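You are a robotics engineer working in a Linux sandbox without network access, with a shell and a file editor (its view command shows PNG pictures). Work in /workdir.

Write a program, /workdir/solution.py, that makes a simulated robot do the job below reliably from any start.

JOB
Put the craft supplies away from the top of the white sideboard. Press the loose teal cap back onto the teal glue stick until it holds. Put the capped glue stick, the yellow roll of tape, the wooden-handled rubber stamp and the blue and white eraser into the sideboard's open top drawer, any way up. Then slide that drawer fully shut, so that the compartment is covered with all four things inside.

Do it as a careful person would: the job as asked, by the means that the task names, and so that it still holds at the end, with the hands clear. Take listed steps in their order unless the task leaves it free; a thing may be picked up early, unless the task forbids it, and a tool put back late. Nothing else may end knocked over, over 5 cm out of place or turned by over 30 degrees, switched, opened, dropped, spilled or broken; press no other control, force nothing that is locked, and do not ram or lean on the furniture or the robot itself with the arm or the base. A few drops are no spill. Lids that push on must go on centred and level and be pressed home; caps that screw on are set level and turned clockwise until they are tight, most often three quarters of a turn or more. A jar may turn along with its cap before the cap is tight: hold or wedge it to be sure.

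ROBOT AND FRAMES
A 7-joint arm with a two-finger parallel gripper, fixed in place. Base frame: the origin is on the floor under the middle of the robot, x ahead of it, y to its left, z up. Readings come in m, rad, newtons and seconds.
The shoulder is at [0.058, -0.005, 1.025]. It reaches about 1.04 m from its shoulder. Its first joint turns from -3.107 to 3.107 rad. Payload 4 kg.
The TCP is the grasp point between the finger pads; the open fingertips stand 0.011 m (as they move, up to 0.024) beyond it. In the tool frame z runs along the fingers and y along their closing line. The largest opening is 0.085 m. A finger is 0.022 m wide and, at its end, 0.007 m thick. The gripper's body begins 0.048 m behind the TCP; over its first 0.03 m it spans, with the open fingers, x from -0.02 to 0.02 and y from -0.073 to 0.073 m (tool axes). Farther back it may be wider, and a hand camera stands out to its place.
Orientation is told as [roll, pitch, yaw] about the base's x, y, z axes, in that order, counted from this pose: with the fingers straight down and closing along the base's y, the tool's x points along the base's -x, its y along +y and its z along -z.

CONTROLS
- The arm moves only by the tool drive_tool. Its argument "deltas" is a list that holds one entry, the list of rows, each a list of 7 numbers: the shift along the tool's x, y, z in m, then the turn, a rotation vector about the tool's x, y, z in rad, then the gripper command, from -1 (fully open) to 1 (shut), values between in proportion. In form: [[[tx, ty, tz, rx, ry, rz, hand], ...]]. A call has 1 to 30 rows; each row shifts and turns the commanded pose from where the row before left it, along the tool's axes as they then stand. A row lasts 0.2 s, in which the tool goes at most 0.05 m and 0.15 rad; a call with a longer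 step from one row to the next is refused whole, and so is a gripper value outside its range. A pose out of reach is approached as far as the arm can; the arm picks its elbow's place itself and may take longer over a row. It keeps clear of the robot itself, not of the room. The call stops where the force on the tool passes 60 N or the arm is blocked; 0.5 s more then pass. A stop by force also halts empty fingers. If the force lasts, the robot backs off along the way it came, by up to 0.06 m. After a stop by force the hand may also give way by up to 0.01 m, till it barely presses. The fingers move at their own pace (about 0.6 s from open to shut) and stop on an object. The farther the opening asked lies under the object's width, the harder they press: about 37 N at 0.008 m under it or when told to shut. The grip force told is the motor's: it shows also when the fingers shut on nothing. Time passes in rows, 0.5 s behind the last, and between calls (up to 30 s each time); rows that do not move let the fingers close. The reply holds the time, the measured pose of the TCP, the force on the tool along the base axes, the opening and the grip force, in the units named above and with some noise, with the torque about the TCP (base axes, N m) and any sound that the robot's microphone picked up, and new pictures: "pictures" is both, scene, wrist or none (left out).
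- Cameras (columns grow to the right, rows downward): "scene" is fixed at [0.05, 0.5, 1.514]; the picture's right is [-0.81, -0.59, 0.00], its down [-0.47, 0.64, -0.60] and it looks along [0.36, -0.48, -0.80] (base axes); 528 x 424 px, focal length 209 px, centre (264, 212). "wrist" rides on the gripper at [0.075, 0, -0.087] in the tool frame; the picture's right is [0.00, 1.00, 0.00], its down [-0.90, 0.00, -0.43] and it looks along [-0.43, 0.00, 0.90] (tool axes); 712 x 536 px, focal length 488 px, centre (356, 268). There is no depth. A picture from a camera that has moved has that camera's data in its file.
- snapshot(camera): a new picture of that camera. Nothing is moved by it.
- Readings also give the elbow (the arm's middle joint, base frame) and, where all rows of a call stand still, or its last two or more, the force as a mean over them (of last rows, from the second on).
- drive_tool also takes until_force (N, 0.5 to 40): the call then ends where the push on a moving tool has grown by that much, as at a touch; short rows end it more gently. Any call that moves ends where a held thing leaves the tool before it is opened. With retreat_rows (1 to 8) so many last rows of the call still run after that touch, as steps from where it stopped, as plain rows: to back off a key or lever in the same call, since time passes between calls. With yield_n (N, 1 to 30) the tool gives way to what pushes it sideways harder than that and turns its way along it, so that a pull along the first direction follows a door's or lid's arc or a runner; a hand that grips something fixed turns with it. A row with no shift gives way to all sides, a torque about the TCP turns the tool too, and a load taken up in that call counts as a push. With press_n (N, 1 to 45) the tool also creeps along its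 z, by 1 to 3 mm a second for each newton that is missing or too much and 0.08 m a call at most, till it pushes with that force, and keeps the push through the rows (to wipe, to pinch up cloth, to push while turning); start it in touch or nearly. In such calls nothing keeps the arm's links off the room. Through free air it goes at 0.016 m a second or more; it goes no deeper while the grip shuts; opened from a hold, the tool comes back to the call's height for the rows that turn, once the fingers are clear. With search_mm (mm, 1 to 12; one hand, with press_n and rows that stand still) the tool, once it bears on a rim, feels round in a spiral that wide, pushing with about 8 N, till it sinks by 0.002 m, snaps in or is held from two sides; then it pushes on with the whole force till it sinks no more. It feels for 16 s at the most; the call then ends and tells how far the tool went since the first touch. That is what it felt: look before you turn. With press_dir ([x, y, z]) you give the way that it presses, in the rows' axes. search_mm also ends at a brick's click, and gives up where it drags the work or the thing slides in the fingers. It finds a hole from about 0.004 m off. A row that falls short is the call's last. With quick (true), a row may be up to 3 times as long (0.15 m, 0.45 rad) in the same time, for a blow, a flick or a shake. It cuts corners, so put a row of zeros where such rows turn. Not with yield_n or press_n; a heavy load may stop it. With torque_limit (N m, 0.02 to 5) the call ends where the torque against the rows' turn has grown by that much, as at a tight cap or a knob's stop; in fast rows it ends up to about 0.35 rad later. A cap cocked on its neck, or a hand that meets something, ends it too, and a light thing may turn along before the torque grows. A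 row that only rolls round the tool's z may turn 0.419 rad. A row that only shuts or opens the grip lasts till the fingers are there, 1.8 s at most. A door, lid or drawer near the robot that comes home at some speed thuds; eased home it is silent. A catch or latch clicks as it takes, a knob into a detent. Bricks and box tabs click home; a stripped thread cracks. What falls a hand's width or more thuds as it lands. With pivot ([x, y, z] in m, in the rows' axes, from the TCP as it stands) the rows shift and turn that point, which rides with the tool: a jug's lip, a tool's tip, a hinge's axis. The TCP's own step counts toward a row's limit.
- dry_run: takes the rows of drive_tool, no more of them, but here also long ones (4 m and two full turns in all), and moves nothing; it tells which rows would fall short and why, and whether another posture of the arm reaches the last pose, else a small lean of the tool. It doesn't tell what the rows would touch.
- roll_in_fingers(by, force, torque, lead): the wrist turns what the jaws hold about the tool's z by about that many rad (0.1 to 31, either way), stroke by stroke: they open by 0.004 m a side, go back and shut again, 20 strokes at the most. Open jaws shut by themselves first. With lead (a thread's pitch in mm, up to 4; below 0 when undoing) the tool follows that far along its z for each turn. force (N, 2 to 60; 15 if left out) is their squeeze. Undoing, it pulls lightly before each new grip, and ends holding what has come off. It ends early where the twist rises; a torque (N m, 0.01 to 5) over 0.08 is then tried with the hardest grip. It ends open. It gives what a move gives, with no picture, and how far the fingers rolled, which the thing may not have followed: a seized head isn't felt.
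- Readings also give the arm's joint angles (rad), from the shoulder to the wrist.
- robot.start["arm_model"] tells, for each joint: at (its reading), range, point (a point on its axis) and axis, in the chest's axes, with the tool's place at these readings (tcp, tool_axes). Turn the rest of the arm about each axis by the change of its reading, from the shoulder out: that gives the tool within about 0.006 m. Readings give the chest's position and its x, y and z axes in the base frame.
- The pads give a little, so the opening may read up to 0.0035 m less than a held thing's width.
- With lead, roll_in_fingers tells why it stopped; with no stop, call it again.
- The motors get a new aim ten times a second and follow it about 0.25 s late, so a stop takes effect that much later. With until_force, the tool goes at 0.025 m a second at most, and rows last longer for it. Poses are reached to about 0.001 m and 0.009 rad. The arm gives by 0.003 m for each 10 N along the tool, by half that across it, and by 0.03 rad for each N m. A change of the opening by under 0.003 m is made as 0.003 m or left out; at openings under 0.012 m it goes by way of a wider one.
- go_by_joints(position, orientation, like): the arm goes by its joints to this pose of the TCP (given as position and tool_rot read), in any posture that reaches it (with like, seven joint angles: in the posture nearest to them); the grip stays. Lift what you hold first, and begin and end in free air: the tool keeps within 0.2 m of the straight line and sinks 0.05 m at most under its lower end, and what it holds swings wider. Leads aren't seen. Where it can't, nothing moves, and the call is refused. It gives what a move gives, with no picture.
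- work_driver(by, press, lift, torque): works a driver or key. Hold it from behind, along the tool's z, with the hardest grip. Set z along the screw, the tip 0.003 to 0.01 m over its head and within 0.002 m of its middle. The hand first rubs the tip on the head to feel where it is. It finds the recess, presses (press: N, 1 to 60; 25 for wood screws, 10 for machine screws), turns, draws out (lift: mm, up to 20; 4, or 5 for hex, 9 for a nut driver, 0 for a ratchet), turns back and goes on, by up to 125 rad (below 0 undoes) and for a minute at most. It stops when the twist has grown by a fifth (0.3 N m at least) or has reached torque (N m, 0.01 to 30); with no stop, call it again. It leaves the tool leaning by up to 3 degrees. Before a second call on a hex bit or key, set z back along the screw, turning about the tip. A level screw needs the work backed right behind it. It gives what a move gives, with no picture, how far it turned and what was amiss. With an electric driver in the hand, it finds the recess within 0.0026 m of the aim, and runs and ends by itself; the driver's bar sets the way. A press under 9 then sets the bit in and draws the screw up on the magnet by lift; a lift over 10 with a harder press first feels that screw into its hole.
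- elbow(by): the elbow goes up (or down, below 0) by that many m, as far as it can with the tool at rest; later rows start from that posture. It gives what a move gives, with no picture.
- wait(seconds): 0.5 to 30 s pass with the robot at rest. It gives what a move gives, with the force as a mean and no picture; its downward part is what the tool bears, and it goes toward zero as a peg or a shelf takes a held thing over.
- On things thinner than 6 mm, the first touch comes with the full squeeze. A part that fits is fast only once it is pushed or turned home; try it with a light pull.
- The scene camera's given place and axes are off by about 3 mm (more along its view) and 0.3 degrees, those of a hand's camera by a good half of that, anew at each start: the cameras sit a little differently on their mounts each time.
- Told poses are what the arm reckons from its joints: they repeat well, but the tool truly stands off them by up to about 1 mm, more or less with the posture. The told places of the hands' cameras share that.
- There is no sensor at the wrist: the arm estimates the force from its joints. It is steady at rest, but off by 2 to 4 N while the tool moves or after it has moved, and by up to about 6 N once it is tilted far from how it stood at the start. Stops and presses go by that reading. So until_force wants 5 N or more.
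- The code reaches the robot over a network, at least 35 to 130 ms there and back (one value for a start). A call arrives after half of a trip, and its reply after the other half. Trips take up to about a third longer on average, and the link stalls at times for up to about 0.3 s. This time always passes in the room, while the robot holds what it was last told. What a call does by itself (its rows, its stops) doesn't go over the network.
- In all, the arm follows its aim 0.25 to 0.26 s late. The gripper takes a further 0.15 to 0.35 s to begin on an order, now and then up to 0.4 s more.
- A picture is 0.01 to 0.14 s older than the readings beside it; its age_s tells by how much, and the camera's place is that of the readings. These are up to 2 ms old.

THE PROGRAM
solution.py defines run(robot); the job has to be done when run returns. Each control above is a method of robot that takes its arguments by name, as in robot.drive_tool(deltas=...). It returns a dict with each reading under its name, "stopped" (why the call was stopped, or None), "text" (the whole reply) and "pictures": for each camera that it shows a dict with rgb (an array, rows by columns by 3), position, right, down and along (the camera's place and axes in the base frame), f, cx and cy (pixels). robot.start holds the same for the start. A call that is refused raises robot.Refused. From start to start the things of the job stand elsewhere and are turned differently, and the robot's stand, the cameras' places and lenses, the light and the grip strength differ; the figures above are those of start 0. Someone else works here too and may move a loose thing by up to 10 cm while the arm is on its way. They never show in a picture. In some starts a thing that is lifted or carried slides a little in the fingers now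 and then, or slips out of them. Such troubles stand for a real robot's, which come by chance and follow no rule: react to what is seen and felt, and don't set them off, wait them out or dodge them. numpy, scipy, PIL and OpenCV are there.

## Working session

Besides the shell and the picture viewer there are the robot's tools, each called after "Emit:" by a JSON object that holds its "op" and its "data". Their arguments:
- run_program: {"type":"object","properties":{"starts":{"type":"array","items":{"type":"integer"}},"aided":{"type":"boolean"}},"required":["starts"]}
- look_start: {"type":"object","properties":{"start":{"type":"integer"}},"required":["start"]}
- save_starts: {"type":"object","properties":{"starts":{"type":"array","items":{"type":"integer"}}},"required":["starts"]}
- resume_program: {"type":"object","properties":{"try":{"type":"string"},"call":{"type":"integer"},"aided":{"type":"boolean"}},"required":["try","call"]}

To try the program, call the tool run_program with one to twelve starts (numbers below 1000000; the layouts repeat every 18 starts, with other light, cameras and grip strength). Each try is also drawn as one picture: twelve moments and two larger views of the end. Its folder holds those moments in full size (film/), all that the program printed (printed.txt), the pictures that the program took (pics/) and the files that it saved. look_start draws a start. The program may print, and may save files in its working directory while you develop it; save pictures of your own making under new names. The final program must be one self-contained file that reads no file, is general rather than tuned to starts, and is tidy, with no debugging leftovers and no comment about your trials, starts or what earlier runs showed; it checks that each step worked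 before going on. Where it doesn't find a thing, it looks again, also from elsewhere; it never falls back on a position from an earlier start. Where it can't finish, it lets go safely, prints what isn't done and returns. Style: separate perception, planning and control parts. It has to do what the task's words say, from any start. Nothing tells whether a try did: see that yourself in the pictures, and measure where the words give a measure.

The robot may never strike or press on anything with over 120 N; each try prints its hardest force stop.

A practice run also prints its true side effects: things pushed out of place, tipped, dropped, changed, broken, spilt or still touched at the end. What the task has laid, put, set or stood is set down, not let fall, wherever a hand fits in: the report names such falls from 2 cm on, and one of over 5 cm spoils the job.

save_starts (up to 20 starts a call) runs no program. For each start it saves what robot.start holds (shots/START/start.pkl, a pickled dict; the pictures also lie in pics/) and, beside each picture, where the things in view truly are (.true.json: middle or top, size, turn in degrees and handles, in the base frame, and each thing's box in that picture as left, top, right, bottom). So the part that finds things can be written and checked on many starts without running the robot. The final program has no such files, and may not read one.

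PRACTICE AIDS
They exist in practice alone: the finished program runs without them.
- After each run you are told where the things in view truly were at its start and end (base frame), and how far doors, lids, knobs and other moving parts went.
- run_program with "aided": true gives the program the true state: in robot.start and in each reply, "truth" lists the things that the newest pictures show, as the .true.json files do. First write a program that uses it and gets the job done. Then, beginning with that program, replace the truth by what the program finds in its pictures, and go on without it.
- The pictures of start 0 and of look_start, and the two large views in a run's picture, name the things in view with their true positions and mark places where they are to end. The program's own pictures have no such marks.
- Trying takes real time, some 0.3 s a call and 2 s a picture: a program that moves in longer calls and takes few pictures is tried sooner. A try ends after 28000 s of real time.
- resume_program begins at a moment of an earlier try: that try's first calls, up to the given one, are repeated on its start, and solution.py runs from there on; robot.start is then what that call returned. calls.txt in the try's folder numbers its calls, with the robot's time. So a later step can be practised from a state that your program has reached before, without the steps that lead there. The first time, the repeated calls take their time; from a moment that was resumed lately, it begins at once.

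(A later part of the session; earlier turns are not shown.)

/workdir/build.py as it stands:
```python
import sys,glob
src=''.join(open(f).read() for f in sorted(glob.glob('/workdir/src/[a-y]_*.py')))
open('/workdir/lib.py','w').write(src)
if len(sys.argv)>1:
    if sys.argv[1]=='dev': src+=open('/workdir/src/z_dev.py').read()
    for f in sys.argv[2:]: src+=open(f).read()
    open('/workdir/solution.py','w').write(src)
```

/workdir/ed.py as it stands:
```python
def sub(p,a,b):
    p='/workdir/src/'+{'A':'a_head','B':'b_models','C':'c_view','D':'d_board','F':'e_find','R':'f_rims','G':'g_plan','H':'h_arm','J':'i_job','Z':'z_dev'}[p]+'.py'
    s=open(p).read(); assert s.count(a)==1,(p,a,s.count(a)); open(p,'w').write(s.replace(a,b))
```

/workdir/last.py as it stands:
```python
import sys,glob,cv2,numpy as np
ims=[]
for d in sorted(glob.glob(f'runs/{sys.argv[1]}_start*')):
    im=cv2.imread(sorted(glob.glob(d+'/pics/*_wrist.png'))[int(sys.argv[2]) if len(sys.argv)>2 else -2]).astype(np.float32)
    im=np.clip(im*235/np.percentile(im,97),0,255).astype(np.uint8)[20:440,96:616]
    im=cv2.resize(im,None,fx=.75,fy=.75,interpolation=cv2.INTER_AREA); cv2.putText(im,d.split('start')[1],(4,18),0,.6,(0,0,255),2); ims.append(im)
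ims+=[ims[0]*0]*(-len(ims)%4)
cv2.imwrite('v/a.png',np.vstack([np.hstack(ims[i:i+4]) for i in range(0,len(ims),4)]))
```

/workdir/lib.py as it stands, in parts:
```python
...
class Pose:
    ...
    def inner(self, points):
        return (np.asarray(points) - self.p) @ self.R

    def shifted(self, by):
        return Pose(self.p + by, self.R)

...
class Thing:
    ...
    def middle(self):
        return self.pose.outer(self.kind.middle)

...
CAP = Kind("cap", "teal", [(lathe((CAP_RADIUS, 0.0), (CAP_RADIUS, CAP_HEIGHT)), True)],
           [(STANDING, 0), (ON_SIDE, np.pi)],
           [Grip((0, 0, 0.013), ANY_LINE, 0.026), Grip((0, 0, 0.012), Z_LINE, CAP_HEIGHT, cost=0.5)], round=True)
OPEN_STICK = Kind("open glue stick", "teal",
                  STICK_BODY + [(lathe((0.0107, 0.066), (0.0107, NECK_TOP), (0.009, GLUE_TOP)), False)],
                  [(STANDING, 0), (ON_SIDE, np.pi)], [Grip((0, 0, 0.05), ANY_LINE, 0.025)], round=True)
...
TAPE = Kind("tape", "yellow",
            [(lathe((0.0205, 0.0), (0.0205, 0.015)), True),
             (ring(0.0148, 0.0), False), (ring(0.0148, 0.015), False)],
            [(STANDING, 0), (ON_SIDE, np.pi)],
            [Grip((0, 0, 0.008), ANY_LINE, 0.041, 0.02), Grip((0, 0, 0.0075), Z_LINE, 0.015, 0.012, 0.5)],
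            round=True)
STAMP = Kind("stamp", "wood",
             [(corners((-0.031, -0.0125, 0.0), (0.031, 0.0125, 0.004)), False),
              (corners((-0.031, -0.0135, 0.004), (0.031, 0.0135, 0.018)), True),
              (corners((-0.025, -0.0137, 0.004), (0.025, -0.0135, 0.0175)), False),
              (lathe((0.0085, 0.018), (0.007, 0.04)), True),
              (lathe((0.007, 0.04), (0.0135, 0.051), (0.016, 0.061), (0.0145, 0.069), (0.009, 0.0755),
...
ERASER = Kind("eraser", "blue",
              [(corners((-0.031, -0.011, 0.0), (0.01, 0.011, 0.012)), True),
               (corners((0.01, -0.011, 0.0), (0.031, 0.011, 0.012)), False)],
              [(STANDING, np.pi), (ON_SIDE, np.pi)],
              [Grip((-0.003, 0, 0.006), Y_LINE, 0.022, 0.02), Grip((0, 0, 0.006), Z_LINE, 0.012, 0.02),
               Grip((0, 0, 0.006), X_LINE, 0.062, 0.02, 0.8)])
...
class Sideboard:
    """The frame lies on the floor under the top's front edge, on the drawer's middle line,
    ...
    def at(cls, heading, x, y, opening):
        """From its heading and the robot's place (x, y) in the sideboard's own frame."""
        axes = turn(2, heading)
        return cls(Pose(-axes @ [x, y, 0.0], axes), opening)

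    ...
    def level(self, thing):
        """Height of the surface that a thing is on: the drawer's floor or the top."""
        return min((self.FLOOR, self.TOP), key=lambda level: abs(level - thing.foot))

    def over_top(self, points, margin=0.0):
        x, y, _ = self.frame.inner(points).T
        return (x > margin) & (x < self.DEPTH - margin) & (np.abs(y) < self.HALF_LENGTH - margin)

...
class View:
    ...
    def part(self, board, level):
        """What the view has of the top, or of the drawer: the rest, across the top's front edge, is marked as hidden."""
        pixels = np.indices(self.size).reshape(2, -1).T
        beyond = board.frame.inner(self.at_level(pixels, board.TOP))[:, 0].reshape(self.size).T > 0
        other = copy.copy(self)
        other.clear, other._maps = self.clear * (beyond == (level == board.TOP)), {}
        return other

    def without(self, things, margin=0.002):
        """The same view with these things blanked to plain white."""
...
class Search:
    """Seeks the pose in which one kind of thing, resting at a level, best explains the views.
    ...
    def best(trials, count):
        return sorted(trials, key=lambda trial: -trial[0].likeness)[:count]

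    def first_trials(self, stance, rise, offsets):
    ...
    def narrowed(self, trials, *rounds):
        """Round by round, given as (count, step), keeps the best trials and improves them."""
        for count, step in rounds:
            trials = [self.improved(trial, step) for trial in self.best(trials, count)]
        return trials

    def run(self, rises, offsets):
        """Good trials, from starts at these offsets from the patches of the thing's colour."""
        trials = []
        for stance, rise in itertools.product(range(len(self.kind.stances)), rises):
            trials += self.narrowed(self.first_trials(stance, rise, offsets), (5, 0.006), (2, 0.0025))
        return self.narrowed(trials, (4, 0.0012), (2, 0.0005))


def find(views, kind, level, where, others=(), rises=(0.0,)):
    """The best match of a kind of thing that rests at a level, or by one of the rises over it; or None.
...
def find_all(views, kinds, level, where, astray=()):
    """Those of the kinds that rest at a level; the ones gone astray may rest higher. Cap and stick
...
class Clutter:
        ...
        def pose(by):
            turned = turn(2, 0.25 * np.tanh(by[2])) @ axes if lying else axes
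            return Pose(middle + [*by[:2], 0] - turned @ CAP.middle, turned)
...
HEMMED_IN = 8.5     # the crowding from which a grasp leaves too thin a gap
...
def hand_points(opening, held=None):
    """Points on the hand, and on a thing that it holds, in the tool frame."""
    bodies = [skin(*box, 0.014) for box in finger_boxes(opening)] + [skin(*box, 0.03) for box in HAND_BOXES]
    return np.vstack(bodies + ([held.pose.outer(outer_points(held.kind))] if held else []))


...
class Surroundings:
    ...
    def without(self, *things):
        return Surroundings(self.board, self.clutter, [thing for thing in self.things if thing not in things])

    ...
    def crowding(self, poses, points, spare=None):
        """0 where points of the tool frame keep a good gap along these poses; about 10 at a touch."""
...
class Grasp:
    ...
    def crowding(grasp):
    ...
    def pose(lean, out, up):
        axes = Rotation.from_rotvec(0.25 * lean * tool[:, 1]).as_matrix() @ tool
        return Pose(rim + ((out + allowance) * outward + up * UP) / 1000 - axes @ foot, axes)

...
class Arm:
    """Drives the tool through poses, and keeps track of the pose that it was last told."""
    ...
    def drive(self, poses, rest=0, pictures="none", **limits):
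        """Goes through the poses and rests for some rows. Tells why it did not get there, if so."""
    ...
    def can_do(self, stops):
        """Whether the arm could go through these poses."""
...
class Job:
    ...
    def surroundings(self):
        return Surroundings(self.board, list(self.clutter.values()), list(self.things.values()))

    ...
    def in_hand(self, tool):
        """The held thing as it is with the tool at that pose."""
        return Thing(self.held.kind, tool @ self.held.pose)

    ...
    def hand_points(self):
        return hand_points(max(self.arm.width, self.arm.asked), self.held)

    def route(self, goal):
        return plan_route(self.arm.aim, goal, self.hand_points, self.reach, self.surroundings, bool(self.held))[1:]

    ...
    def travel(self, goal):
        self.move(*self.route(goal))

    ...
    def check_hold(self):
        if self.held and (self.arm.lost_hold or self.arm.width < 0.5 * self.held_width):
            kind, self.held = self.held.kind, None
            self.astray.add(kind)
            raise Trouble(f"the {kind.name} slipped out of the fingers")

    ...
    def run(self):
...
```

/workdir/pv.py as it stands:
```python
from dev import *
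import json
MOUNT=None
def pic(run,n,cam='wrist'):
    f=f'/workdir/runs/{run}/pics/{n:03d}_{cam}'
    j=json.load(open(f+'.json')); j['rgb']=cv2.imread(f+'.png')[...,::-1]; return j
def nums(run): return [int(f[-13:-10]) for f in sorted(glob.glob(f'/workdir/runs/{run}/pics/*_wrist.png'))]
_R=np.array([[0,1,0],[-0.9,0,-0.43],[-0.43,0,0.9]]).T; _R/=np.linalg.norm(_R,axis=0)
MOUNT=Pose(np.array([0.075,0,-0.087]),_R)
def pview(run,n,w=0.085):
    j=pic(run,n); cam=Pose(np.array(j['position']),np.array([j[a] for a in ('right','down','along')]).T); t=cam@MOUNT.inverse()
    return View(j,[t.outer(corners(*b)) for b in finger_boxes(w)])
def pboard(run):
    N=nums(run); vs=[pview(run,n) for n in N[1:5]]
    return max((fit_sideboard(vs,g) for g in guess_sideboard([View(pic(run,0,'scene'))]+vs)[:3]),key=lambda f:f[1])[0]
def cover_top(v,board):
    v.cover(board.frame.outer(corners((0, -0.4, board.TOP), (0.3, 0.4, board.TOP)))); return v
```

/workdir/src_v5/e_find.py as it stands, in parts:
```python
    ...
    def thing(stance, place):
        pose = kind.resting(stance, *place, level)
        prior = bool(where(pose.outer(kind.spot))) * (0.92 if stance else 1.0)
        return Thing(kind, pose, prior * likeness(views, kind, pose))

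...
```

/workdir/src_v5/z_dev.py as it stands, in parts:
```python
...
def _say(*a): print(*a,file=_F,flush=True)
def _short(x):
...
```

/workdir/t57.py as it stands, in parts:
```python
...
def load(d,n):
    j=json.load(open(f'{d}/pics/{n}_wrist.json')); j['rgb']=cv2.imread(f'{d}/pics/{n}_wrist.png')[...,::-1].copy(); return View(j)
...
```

View /workdir/v/a.png

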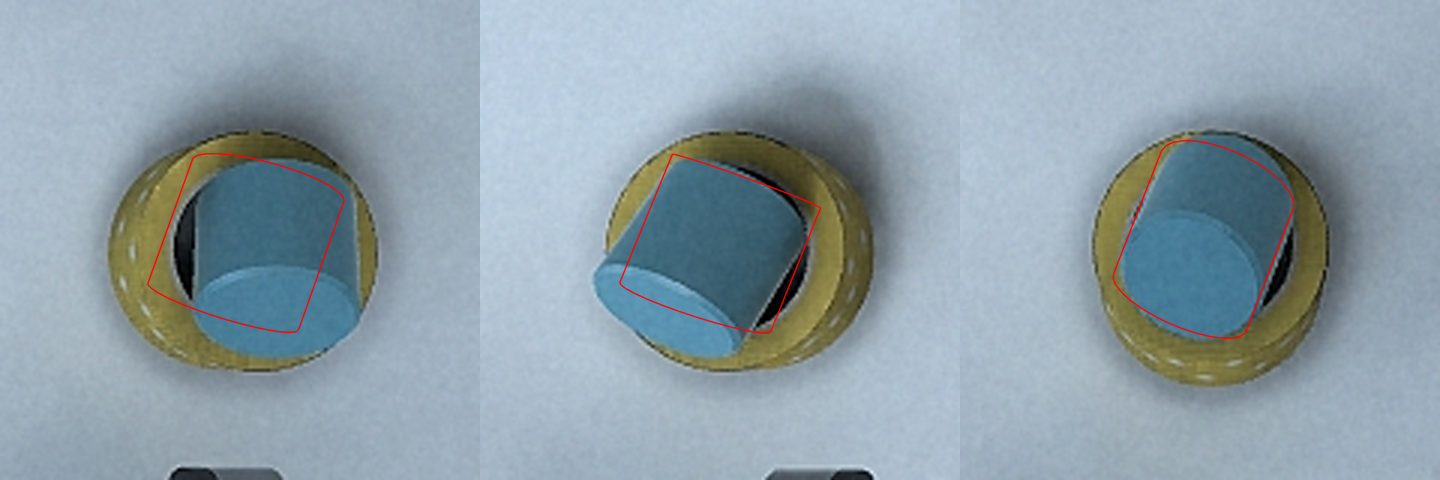

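```bash
cd /workdir && cat > t31.py <<'E'
from pv import *
def profile(views,kind,level,near,others=()):
    views=[v.without([o for o in others if o.kind.colour==kind.colour]) for v in views]
    S=Search(views,kind,level,lambda p:np.linalg.norm(p-near)<.12)
    out=[]
    for r in np.arange(-0.008,0.027,0.004):
        t=S.best(S.run([r+1e-9],np.zeros((1,3))),1)
        out.append(t[0][0].likeness/.92 if t else 0)
    return np.round(out,2)
R='052_start199'; b=Sideboard.at(*pickle.load(open('b199.pkl','rb')))
s=[pview(R,n).part(b,b.TOP) for n in (39,41,42)]
st=find(s,OPEN_STICK,b.TOP,lambda p:np.linalg.norm(p-[.351,.629,.84])<.03)
print(np.arange(-8,27,4))
for k in (2,3):
    print('cap',profile(s[:k],CAP,b.TOP,np.array([.44,.686,.82]),[st]))
    print('stamp',profile(s[:k],STAMP,b.TOP,np.array([.4785,.6056,.84])))
    print('stick',profile(s[:k],OPEN_STICK,b.TOP,np.array([.351,.629,.84])))
    print('tape',profile(s[:k],TAPE,b.TOP,np.array([.44,.686,.82])))
for R in ('051_start170','051_start172','052_start188'):
    b=pboard(R); w=[pview(R,n).part(b,b.TOP) for n in nums(R)[2:5]]
    found=find_all(w,[CAP,OPEN_STICK,TAPE,STAMP,ERASER],b.TOP,lambda p:b.over_top(p,-.01))
    for t in found: print(R,t.kind.name,profile(w,t.kind,b.TOP,t.middle,[o for o in found if o is not t]))
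E
python t31.py
```

```text
[-8 -4  0  4  8 12 16 20 24]
cap [0.51 0.58 0.66 0.72 0.76 0.74 0.69 0.62 0.56]
stamp [0.92 0.94 0.89 0.9  0.88 0.83 0.81 0.82 0.8 ]
stick [0.73 0.71 0.62 0.66 0.68 0.65 0.58 0.6  0.58]
tape [0.44 0.52 0.59 0.52 0.42 0.35 0.31 0.29 0.28]
cap [0.59 0.66 0.71 0.74 0.77 0.75 0.72 0.68 0.62]
stamp [0.89 0.93 0.89 0.86 0.82 0.76 0.7  0.66 0.62]
stick [0.6  0.55 0.61 0.64 0.65 0.63 0.59 0.52 0.47]
tape [0.47 0.54 0.6  0.54 0.46 0.37 0.31 0.26 0.24]
051_start170 cap [0.78 0.8  0.78 0.76 0.73 0.7  0.66 0.62 0.57]
051_start170 open glue stick [0.5  0.52 0.51 0.49 0.47 0.44 0.4  0.37 0.33]
051_start170 tape [0.74 0.83 0.81 0.69 0.59 0.52 0.48 0.46 0.43]
051_start170 stamp [0.8  0.81 0.79 0.84 0.8  0.74 0.69 0.67 0.64]
051_start170 eraser [0.81 0.79 0.78 0.76 0.73 0.7  0.66 0.62 0.59]
051_start172 cap [0.81 0.84 0.82 0.8  0.76 0.71 0.65 0.59 0.54]
051_start172 open glue stick [0.73 0.77 0.78 0.77 0.73 0.67 0.6  0.54 0.5 ]
051_start172 tape [0.63 0.69 0.75 0.77 0.77 0.76 0.74 0.71 0.64]
051_start172 stamp [0.88 0.89 0.87 0.83 0.8  0.76 0.72 0.68 0.65]
051_start172 eraser [0.75 0.75 0.73 0.71 0.71 0.7  0.68 0.67 0.65]
052_start188 cap [0.78 0.8  0.78 0.77 0.74 0.71 0.67 0.62 0.57]
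052_start188 tape [0.68 0.78 0.81 0.74 0.62 0.53 0.49 0.46 0.43]
052_start188 stamp [0.87 0.89 0.88 0.86 0.82 0.77 0.72 0.68 0.65]
052_start188 eraser [0.77 0.76 0.75 0.74 0.72 0.7  0.66 0.62 0.58]
```

```bash
cd /workdir && cat > e8.py <<'E'
from ed import sub
sub('F','(0.92 if rise else 1.0)','(0.97 if rise else 1.0)')
sub('F','ANY_RISE = (0.0, 0.007, 0.012, 0.018, 0.026)    #','ANY_RISE = (0.0, 0.01, 0.017, 0.025)        #')
sub('F','''            trials += self.narrowed(self.first_trials(stance, rise, offsets), (5, 0.006), (2, 0.0025))
''','''            if stance or not rise or self.kind.high[2] < 0.05:      # a tall thing does not land upright on another
                trials += self.narrowed(self.first_trials(stance, rise, offsets), (5, 0.006), (2, 0.0025))
''')
E
python e8.py; python build.py; python t195.py
```

```text
2.89626145362854 0.6923811951050876 0.0 [-0.1607 -0.0629  0.5913] 0.05077448493357918
0.9070796966552734 0.6923811951050876 0.0 [-0.1607 -0.0629  0.5913] 0.05077448493357918
3.0179638862609863 [88, 89, 91, 92, 93, 95] 0.3977613568326584 [ 0.2478 -0.3557  0.839 ] 1.0 0.0
1.3112359046936035 [98, 100, 101] 0.5107710756635002 [ 0.3378 -0.3355  0.8484] -0.32328956686350335 0.025
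None 5.496419191360474
4.5377867221832275
cap [0.4413 0.6881 0.813 ] 6.123233995736766e-17 0.7640018593418135 0.0
open glue stick [0.351  0.6289 0.8417] 1.0 0.7448796657449301 0.0
stamp [0.4785 0.6056 0.839 ] 1.0 0.8845652761127064 0.0
eraser [0.6029 0.6675 0.806 ] 1.0 0.7755220175183644 0.0
3.8209822177886963 [0.4376 0.6864 0.823 ] [-0.5751 -0.4115  0.7071] 0.7302421306484604 0.01
6.42793607711792 [0.4377 0.6865 0.823 ] [-0.5872 -0.3939  0.7071] 0.7399639004310568 0.01
[0.4334 0.6836 0.8447] [0.5909 0.35   0.    ] 4.190957273966495 0.026 0.052
[0.4334 0.6836 0.8447] [0.5909 0.35   0.    ] 4.6166946593349 0.026 0.04
[0.433  0.6833 0.8447] [ 0.5909  0.45   -0.    ] 10.489717375812027 0.026 0.052
[0.433  0.6833 0.8447] [ 0.5909  0.45   -0.    ] 10.695502630160613 0.026 0.04
```

View /workdir/v/a.png

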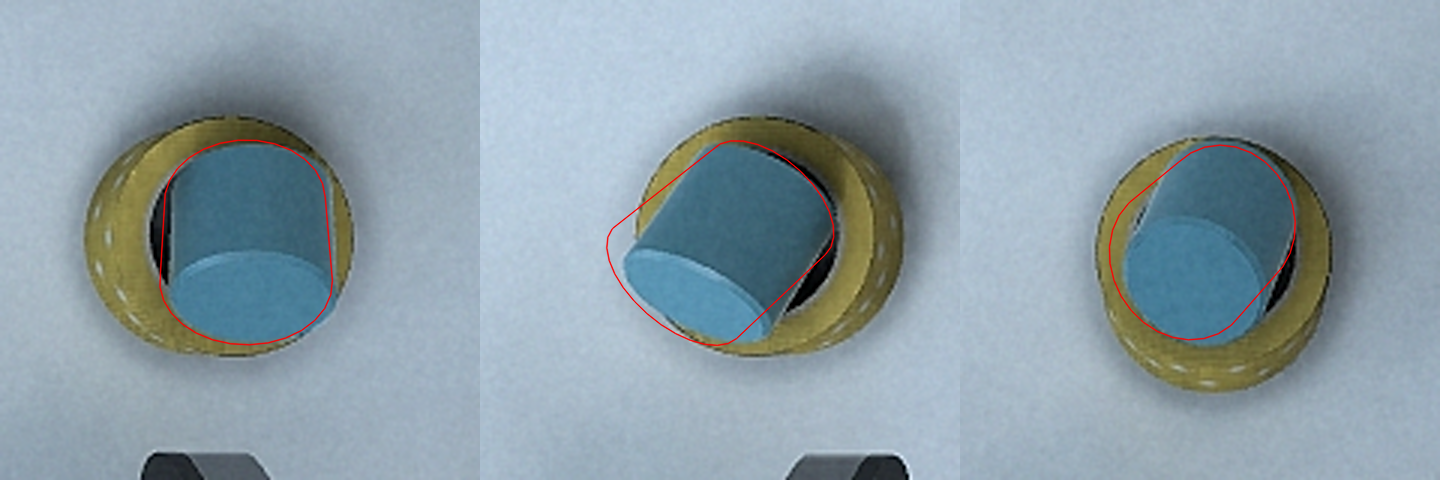

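```bash
cd /workdir && cat > e9.py <<'E'
from ed import sub
sub('G','''            and np.linalg.norm(other.middle - thing.middle) < 0.14]
    if now < HEMMED_IN or thing.rise or not near or crowding''','''            and (0.04 if thing.rise else 0.0) < np.hypot(*(other.middle - thing.middle)[:2]) < 0.14]
    if now < HEMMED_IN or not near or crowding''')
sub('G','''    """The neighbour on the top that is best set aside before a hemmed-in thing is taken, or None."""
''','''    """The neighbour on the top that is best set aside before a hemmed-in thing is taken, or None.
    What holds the thing up stays."""
''')
sub('Z','''up{x.pose.R[2,2]:.2f} L{x.likeness:.2f}>"''','''up{x.pose.R[2,2]:.2f} L{x.likeness:.2f}{' RISE%.3f'%x.rise if x.rise else ''}>"''')
sub('Z',"'find_near','back_out'","'find_near','sure_of','back_out'")
E
python e9.py; python build.py dev
cat > x_rand.py <<'E'

# practice only: let go of things at random moments of a carry
_P=globals().get('_P',0.55); _ONTO=globals().get('_ONTO',0.0)
_S={'rng':None,'plan':None,'done':set()}
_take=Job.take
def _take2(self,kind,*a):
    _take(self,kind,*a)
    if _S['rng'] is None: _S['rng']=np.random.default_rng(int(abs(self.board.frame.p[0]+self.board.opening)*1e6))
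    rng=_S['rng']; _S['plan']=None
    if kind.name in _S['done'] or rng.random()>_P: return
    _S['done'].add(kind.name)
    low=[t for t in self.things.values() if t.kind in (TAPE,ERASER) and self.board.level(t)==self.board.TOP]
    if low and rng.random()<_ONTO:
        t=low[int(rng.integers(len(low)))]; arm=self.arm; h=self.in_hand(arm.pose)
        goal=arm.aim.shifted([*(t.middle[:2]-h.middle[:2]+rng.normal(0,.005,2)),0.015+rng.uniform(.003,.015)])
        if self.surroundings.without(t).crowding([goal],hand_points(self.arm.width+.01,self.held))<6 and arm.can_do(self.route(goal)):
            self.travel(goal); _drop(self,'onto '+t.kind.name)
    _S['plan']=[self,rng.uniform(0.0,0.2 if kind is CAP else 0.55)]
Job.take=_take2
def _drop(self,why=''):
    arm=self.arm; _S['plan']=None; _say('note DROP',self.held.kind.name,why,_short(self.board.frame.inner(self.in_hand(arm.pose).middle)))
    print('DROP',self.held.kind.name,why,np.round(self.board.frame.inner(self.in_hand(arm.pose).middle),2))
    arm.asked=arm.width+0.008; arm.drive([],4); arm.asked=0.0; arm.drive([],4); self.check_hold()
_adrive=Arm.drive
def _drive2(self,poses,rest=0,pictures='none',**limits):
    plan=_S['plan']
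    if plan and plan[0].held and poses and not limits:
        run=np.cumsum([np.linalg.norm(b.p-a.p) for a,b in zip([self.aim]+poses,poses)])
        k=int(np.searchsorted(run,plan[1]))
        if k<len(poses)-1:
            _S['plan']=None; _adrive(self,poses[:k+1]); 
            if plan[0].held and not self.lost_hold: _drop(plan[0])
            return _adrive(self,poses[k+1:],rest,pictures)
        plan[1]-=run[-1]
    return _adrive(self,poses,rest,pictures,**limits)
Arm.drive=_drive2
E
```

```text
(no output)
```

Emit:
{"op": "run_program", "data": {"starts": [195,199]}}

```text
start 195: the program ran to its end; ended at 221 s after 90 calls; force stops 0; side effects: none; picture: runs/053_start195/film.png
truly, at the start (base frame, m): glue stick middle [0.271, -0.683, 0.842], turned -91.0 degrees; washi tape roll middle [0.334, -0.608, 0.807], turned 69.0 degrees; rubber stamp middle [0.151, -0.741, 0.839], turned -55.0 degrees; eraser middle [0.035, -0.85, 0.806], turned -26.0 degrees; top sideboard drawer middle [0.32, -0.468, 0.628], slid to 0.28 (shut 0.0, open 0.348)
truly, at the end (base frame, m): top sideboard drawer middle [0.32, -0.748, 0.628], slid to -0.0 (shut 0.0, open 0.348); kitchen scale tare button middle [0.413, -0.662, 0.819], slid to -0.0 (shut 0.0, open 0.002); kitchen scale middle [0.468, -0.748, 0.809], turned 180.0 degrees
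truly, parts that move: top sideboard drawer slides from 0 (shut) to 348 (open) mm: 280 at the start, -0 to 280 on the way, -0 at the end; kitchen scale tare button slides from 0 (shut) to 2 (open) mm: -0 at the start, -0 to -0 on the way, -0 at the end; book press crank turns from 0 (shut) to 2520 (open) degrees: 0.1 at the start, 0.1 to 0.1 on the way, 0.1 at the end; book press platen slides from 0 (shut) to 56 (open) mm: 0 at the start, 0 to 0 on the way, 0 at the end; Advent journal cover turns from 0 (shut) to 175 (open) degrees: -0 at the start, -0 to -0 on the way, -0 at the end; left sideboard door turns from 0 (shut) to 108 (open) degrees: 0 at the start, 0 to 0 on the way, 0 at the end
All done.

start 199: the program ran to its end; ended at 293 s after 119 calls; force stops 0; side effects: none; picture: runs/053_start199/film.png
truly, at the start (base frame, m): glue stick middle [0.349, 0.629, 0.842], turned -129.0 degrees; washi tape roll middle [0.436, 0.687, 0.807], turned -28.0 degrees; top sideboard drawer inside top [0.219, 0.601, 0.576], turned -45.0 degrees; rubber stamp middle [0.475, 0.604, 0.839], turned -125.0 degrees; eraser middle [0.599, 0.667, 0.806], turned -18.0 degrees; top sideboard drawer middle [0.176, 0.557, 0.628], slid to 0.28 (shut 0.0, open 0.348)
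truly, at the end (base frame, m): top sideboard drawer middle [0.374, 0.755, 0.628], slid to -0.0 (shut 0.0, open 0.348); sponge middle [0.593, 0.437, 0.816]; kitchen scale middle [0.253, 0.876, 0.809], turned -45.0 degrees; measuring jug middle [0.521, 0.848, 0.872], turned -15.0 degrees; tall glass middle [0.677, 0.718, 0.875], turned 45.0 degrees
truly, parts that move: top sideboard drawer slides from 0 (shut) to 348 (open) mm: 280 at the start, -0 to 280 on the way, -0 at the end; kitchen scale tare button slides from 0 (shut) to 2 (open) mm: -0 at the start, -0 to -0 on the way, -0 at the end; Advent journal cover turns from 0 (shut) to 175 (open) degrees: -0 at the start, -0 to -0 on the way, -0 at the end; book press platen slides from 0 (shut) to 56 (open) mm: 0 at the start, 0 to 0 on the way, 0 at the end; middle sideboard drawer slides from 0 (shut) to 348 (open) mm: 0 at the start, 0 to 0 on the way, 0 at the end; right sideboard door turns from 0 (shut) to 108 (open) degrees: 0 at the start, 0 to 0 on the way, 0 at the end; left sideboard door turns from 0 (shut) to 108 (open) degrees: 0 at the start, 0 to 0 on the way, 0 at the end
All done.
```

```bash
cd /workdir && sed -n 10,34p runs/052_start199/calls.txt | tr '\n' ';'; cat x_stuck.py x_mast.py | head -40; cat tr.sh short.sh
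```

```text
10 35.7 s drive_tool;11 38.5 s drive_tool;12 39.3 s drive_tool;13 42.0 s drive_tool;14 44.0 s drive_tool;15 46.3 s drive_tool;16 48.2 s drive_tool;17 50.0 s drive_tool;18 51.5 s drive_tool;19 51.5 s dry_run;20 55.1 s drive_tool;21 57.8 s drive_tool;22 57.9 s dry_run;23 60.2 s drive_tool;24 62.6 s drive_tool;25 65.0 s drive_tool;26 71.2 s drive_tool;27 73.9 s drive_tool;28 76.3 s drive_tool;29 89.9 s drive_tool;30 93.0 s drive_tool;31 96.2 s drive_tool;32 99.9 s dry_run;33 101.1 s dry_run;34 104.2 s drive_tool;
_run3=run
class _Fresh:
    def __init__(s,r):
        s._r=r; s.Refused=r.Refused; s.start=dict(r.start); s.start.update(r.drive_tool(deltas=[[[0,0,0,0,0,0,-1]]],pictures='both'))
    def __getattr__(s,n): return getattr(s._r,n)
def _fs(self):
    self.board=Sideboard.at(0.0,-0.638,-0.27,0.28); return None
Job.find_sideboard=_fs
def run(robot): _run3(_Fresh(robot))

import re
def run(robot):
    arm=Arm(robot); S=arm.reach.shoulder
    def pose(b,r,z,pitch=0.5):
        R=attitude(b,pitch); return Pose(S+turn(2,b)@[r,0,z]+HAND_LENGTH*R[:,2],R)
    arm.swing_to(pose(0.5,0.35,0.35))
    B=np.arange(0.6,2.31,0.07)
    for z in (-0.15,-0.05,0.05,0.1,0.15,0.2,0.25,0.3,0.35,0.4):
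        line=[]
        for r in (0.24,0.28,0.32,0.36,0.42,0.5,0.58):
            t=robot.dry_run(deltas=[arm.rows([pose(0.5,r,z)]+[pose(b,r,z) for b in B])])
            m=re.search(r'\(row (\d+): ([^;]*)',t['text'])
            line.append(f"{B[int(m[1])-2]:.2f}{'b' if 'body' in m[2] else '?'}" if m and int(m[1])>1 else ' --- ' if not m else ' 1st ')
        print(f"z{z:+.2f}",*line)
#!/bin/bash
# condensed trace: tr.sh RUN [from] [count]
grep -vE "fit_rims|^=find <(tape|stamp|eraser)|^=find None|^>locate|^=locate|^>choose_grasp|^=plan_grasps|^>refresh|^=can_do True|^>unwind|^>lower|^=plan_set|^=stand_up" runs/$1/trace.txt | grep -vE "^  #" | sed -E 's/, /,/g' | uniq | cut -c1-${4:-170} | tail -n +${2:-1} | head -${3:-60}
sed -e "s/'stopped': None, //; s/'size': \[[^]]*\], //; s/'name': //; s/'mean force': \[[^]]*\], //; s/'time'/t/; s/'position'/p/; s/'tool_rot'/r/; s/'wrist_force'/F/; s/'grip_width'/w/; s/'grasp_force'/g/; s/'foot_top_z'//; s/'centre'//; s/'torque': \[[^]]*\], //; s/the force on the tool changed by as much as was asked; the commanded pose now lies on the row's line, as far along as the tool got/F/g" $1
```

```bash
cd /workdir && cat > x_res.py <<'E'

_run3=run
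class _Fresh:
    def __init__(s,r):
        s._r=r; s.Refused=r.Refused; s.start=dict(r.start); s.start.update(r.drive_tool(deltas=[[[0,0,0,0,0,0,-1]]],pictures='both'))
    def __getattr__(s,n): return getattr(s._r,n)
_init=Job.__init__
def _init2(self,robot):
    _init(self,robot); self.astray|=set(_ASTRAY); self.capped=_CAPPED
Job.__init__=_init2
def run(robot): _run3(_Fresh(robot))
E
echo "
_ASTRAY=[CAP]; _CAPPED=False" > x_cfg.py; python build.py dev x_cfg.py x_res.py
```

```text
(no output)
```

Emit:
{"op": "resume_program", "data": {"try": "052_start199", "call": 25}}

```text
start 199: the program ran to its end; ended at 514 s after 179 calls; force stops 0; side effects: none; picture: runs/054_start199/film.png
truly, at the start (base frame, m): glue stick middle [0.349, 0.629, 0.842], turned -129.0 degrees; washi tape roll middle [0.436, 0.687, 0.807], turned -28.0 degrees; top sideboard drawer inside top [0.219, 0.601, 0.576], turned -45.0 degrees; rubber stamp middle [0.475, 0.604, 0.839], turned -125.0 degrees; eraser middle [0.599, 0.667, 0.806], turned -18.0 degrees; top sideboard drawer middle [0.176, 0.557, 0.628], slid to 0.28 (shut 0.0, open 0.348)
truly, at the end (base frame, m): top sideboard drawer middle [0.374, 0.755, 0.628], slid to -0.0 (shut 0.0, open 0.348); kitchen scale tare button middle [0.231, 0.776, 0.819], slid to -0.0 (shut 0.0, open 0.002); kitchen scale middle [0.253, 0.876, 0.809], turned -45.0 degrees; sponge middle [0.593, 0.437, 0.816]; measuring jug middle [0.521, 0.848, 0.872], turned -15.0 degrees
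truly, parts that move: top sideboard drawer slides from 0 (shut) to 348 (open) mm: 280 at the start, -0 to 280 on the way, -0 at the end; Advent journal cover turns from 0 (shut) to 175 (open) degrees: -0 at the start, -0 to -0 on the way, -0 at the end; kitchen scale tare button slides from 0 (shut) to 2 (open) mm: -0 at the start, -0 to -0 on the way, -0 at the end; book press crank turns from 0 (shut) to 2520 (open) degrees: 0.1 at the start, 0.1 to 0.1 on the way, 0.1 at the end; middle sideboard drawer slides from 0 (shut) to 348 (open) mm: 0 at the start, 0 to 0 on the way, 0 at the end; right sideboard door turns from 0 (shut) to 108 (open) degrees: 0 at the start, 0 to 0 on the way, 0 at the end
Trying again: the tape slipped out of the fingers.
All done.
```

```bash
cd /workdir && bash tr.sh 054_start199 1 110 150 | grep -v "^=fit_side\|^>find_side"; python last.py 054
```

```text
>run _
=find_sideboard [_]
>survey _ 0 [_]
=find <cap [0.4414,0.6883,0.813] up0.00 L0.75>
=find <open glue stick [0.3524,0.6301,0.8418] up1.00 L0.66>
=find <open glue stick [0.4379,0.6858,0.8418] up1.00 L0.69>
=find <cap [0.4414,0.6883,0.813] up0.00 L0.72>
=find <open glue stick [0.3525,0.6301,0.8418] up1.00 L0.73>
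=find <open glue stick [0.3525,0.63,0.8418] up1.00 L0.73>
=find <cap [0.4414,0.6883,0.813] up0.00 L0.72>
>cap_stick _
>stand_up _ cap
>study _ <cap [0.4414,0.6883,0.813] up0.00 L0.72> [0 0.01 ..]
=find <cap [0.4378,0.6865,0.823] up0.71 L0.73 RISE0.010>
=find <cap [0.4392,0.6845,0.823] up0.71 L0.74 RISE0.010>
=study <cap [0.4392,0.6845,0.823] up0.71 L0.74 RISE0.010>
>pick _ cap _
=neighbour_in_way <stamp [0.4791,0.6058,0.839] up1.00 L0.87>
>take _ stamp
>sidestep _
=choose_grasp <grasp <[0.4785,0.6049,0.864] [0.97,0.35,0.0]> 0.032 0.058 cr0.0>
=stick_by_rims <open glue stick [0.3544,0.629,0.8418] up1.00 L0.65>
=find <cap [0.4401,0.6843,0.823] up0.71 L0.72 RISE0.010>
=refresh <stamp [0.4788,0.6032,0.839] up1.00 L0.91>
=choose_grasp <grasp <[0.4782,0.6024,0.864] [0.94,0.35,0.0]> 0.032 0.058 cr0.0>
=match [0.8934 0.9996]
>set_down _ [[[0.5492,0.4127,0.8] 10.28] [[0.5281,0.4339,0.8] 10.2] ..]
>let_go _
>sidestep _
>survey _ 0
=find <cap [0.4413,0.6879,0.813] up0.00 L0.76>
=find <open glue stick [0.3512,0.6284,0.8418] up1.00 L0.68>
=find <cap [0.4413,0.6879,0.813] up0.00 L0.76>
=find <cap [0.4413,0.6879,0.813] up0.00 L0.72>
=find <open glue stick [0.3524,0.6303,0.8418] up1.00 L0.75>
=find <cap [0.4413,0.6879,0.813] up0.00 L0.72>
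>study _ <cap [0.4413,0.6879,0.813] up0.00 L0.72> [0 0.01 ..]
=find <cap [0.4378,0.6863,0.823] up0.71 L0.73 RISE0.010>
=find <cap [0.4378,0.6863,0.823] up0.71 L0.74 RISE0.010>
=study <cap [0.4378,0.6863,0.823] up0.71 L0.74 RISE0.010>
=neighbour_in_way None
>take _ cap _
>sidestep _
=choose_grasp <grasp <[0.4336,0.6833,0.8447] [0.62,0.35,0.0]> 0.026 0.052 cr4.2>
=find <cap [0.4383,0.6853,0.823] up0.71 L0.75 RISE0.010>
=find <open glue stick [0.3514,0.6269,0.8418] up1.00 L0.70>
=refresh <cap [0.4383,0.6853,0.823] up0.71 L0.74 RISE0.010>
=choose_grasp <grasp <[0.4341,0.6823,0.8447] [0.62,0.35,0.0]> 0.026 0.052 cr4.1>
=match [0.8291 0.9993]
>set_down _ [[[0.5492,0.4127,0.8] 10.55] [[0.5281,0.4339,0.8] 10.46] ..] [0] _
>let_go _
>study _ <cap [0.4652,0.6249,0.8168] up0.71 L0.00>
=find <cap [0.4694,0.6206,0.813] up0.00 L0.82>
=find <cap [0.4693,0.6205,0.813] up0.00 L0.83>
=study <cap [0.4693,0.6205,0.813] up0.00 L0.83>
>pick _ cap _
=neighbour_in_way None
>take _ cap _
>sidestep _
=choose_grasp <grasp <[0.4632,0.6138,0.8289] [0.83,0.55,0.0]> 0.026 0.052 cr1.4>
=find <cap [0.4693,0.6202,0.813] up0.00 L0.85>
=stick_by_rims None
=refresh <cap [0.4693,0.6202,0.813] up0.00 L0.83>
=choose_grasp <grasp <[0.4631,0.6134,0.8289] [0.83,0.55,0.0]> 0.026 0.052 cr1.5>
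=match [0.858 0.9992]
>set_down _ [[[0.5492,0.4127,0.8] 10.33] [[0.5281,0.4339,0.8] 10.24] ..] [-1.109 0] _
  dry would fall short: row 8,9,10 (row 8: joint 4 at its end (1 is at the shoulder); short by 0.001 m and 0.192 rad; another posture of the arm reach
=can_do False
>let_go _
>study _ <cap [0.4019,0.605,0.8136] up0.90 L0.00>
=find <cap [0.4105,0.5933,0.812] up1.00 L0.85>
=study <cap [0.4105,0.5933,0.812] up1.00 L0.85>
>stand_up _ open glue stick
>pick _ cap _
=neighbour_in_way None
>take _ cap _
>sidestep _
=choose_grasp <grasp <[0.4105,0.5875,0.8289] [1.57,0.35,0.0]> 0.026 0.052 cr0.0>
=find <cap [0.4104,0.595,0.812] up1.00 L0.92>
=stick_by_rims <open glue stick [0.3519,0.6306,0.8418] up1.00 L0.57>
=stick_by_rims None
=refresh <cap [0.4104,0.595,0.812] up1.00 L0.85>
=choose_grasp <grasp <[0.4104,0.5892,0.8289] [1.57,0.35,0.0]> 0.026 0.052 cr0.0>
=match [0.8547 0.9992]
>measure_fit _ <[-0.0044,0.0,0.0294] [1.57,-0.0,-0.35]> 0.0028
=plan_stick_views [[<[0.3916,0.5888,0.841] [1.94,0.35,0.0]> <[0.352,0.5733,0.8412] [1.94,0.35,0.0]>] [<[0.4009,0.5924,0.841] [1.94,0.35,0.0]> <[0.3613
=neck_rim [0.351,0.6312,0.8753]
=fit_held_cap <[-0.0051,0.0035,0.0306] [1.57,-0.0,-0.34]>
=settle_depth <[-0.0047,0.0034,0.03] [1.57,-0.0,-0.34]>
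=measure_fit [arr [0.351,0.6312,0.8753]]
note thread True [-0.   0.4 -0. ]
>press_cap _ [0.351,0.6312,0.8753]
=press_cap True
>stow _ glue stick
>set_down _ [[[0.2474,0.4086,0.576] 0.1916] [[0.2298,0.4263,0.576] 0.1785] ..] [0]
>let_go _
>stow _ tape
>pick _ tape
=neighbour_in_way None
>take _ tape _
>sidestep _
=choose_grasp <grasp <[0.4381,0.6839,0.8276] [1.05,0.35,0.0]> 0.041 0.067 cr0.0>
=stick_by_rims None
=refresh <tape [0.4416,0.6851,0.8075] up1.00 L0.77>
```

View /workdir/v/a.png

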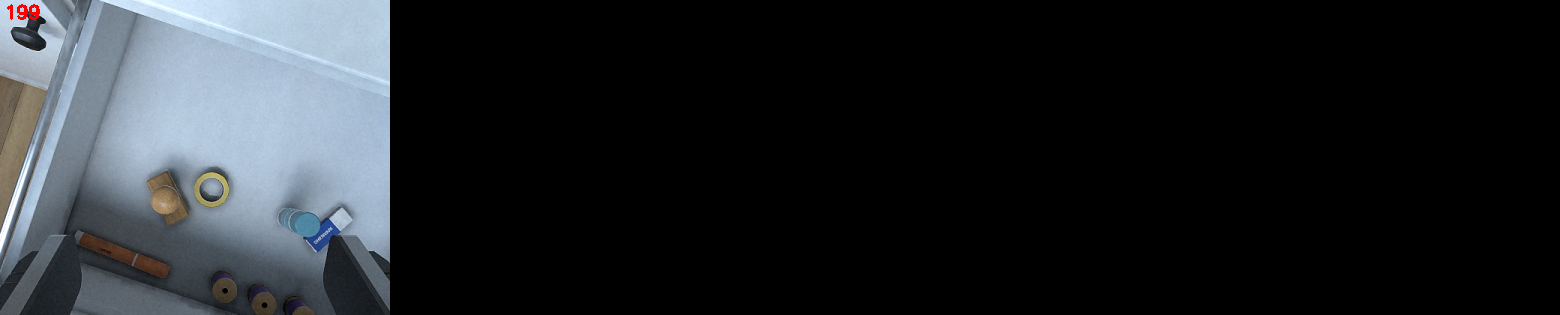

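```bash
cd /workdir && echo "
_P=0.55; _ONTO=0.3" > x_cfg.py; python build.py dev x_cfg.py x_rand.py
```

```text
(no output)
```

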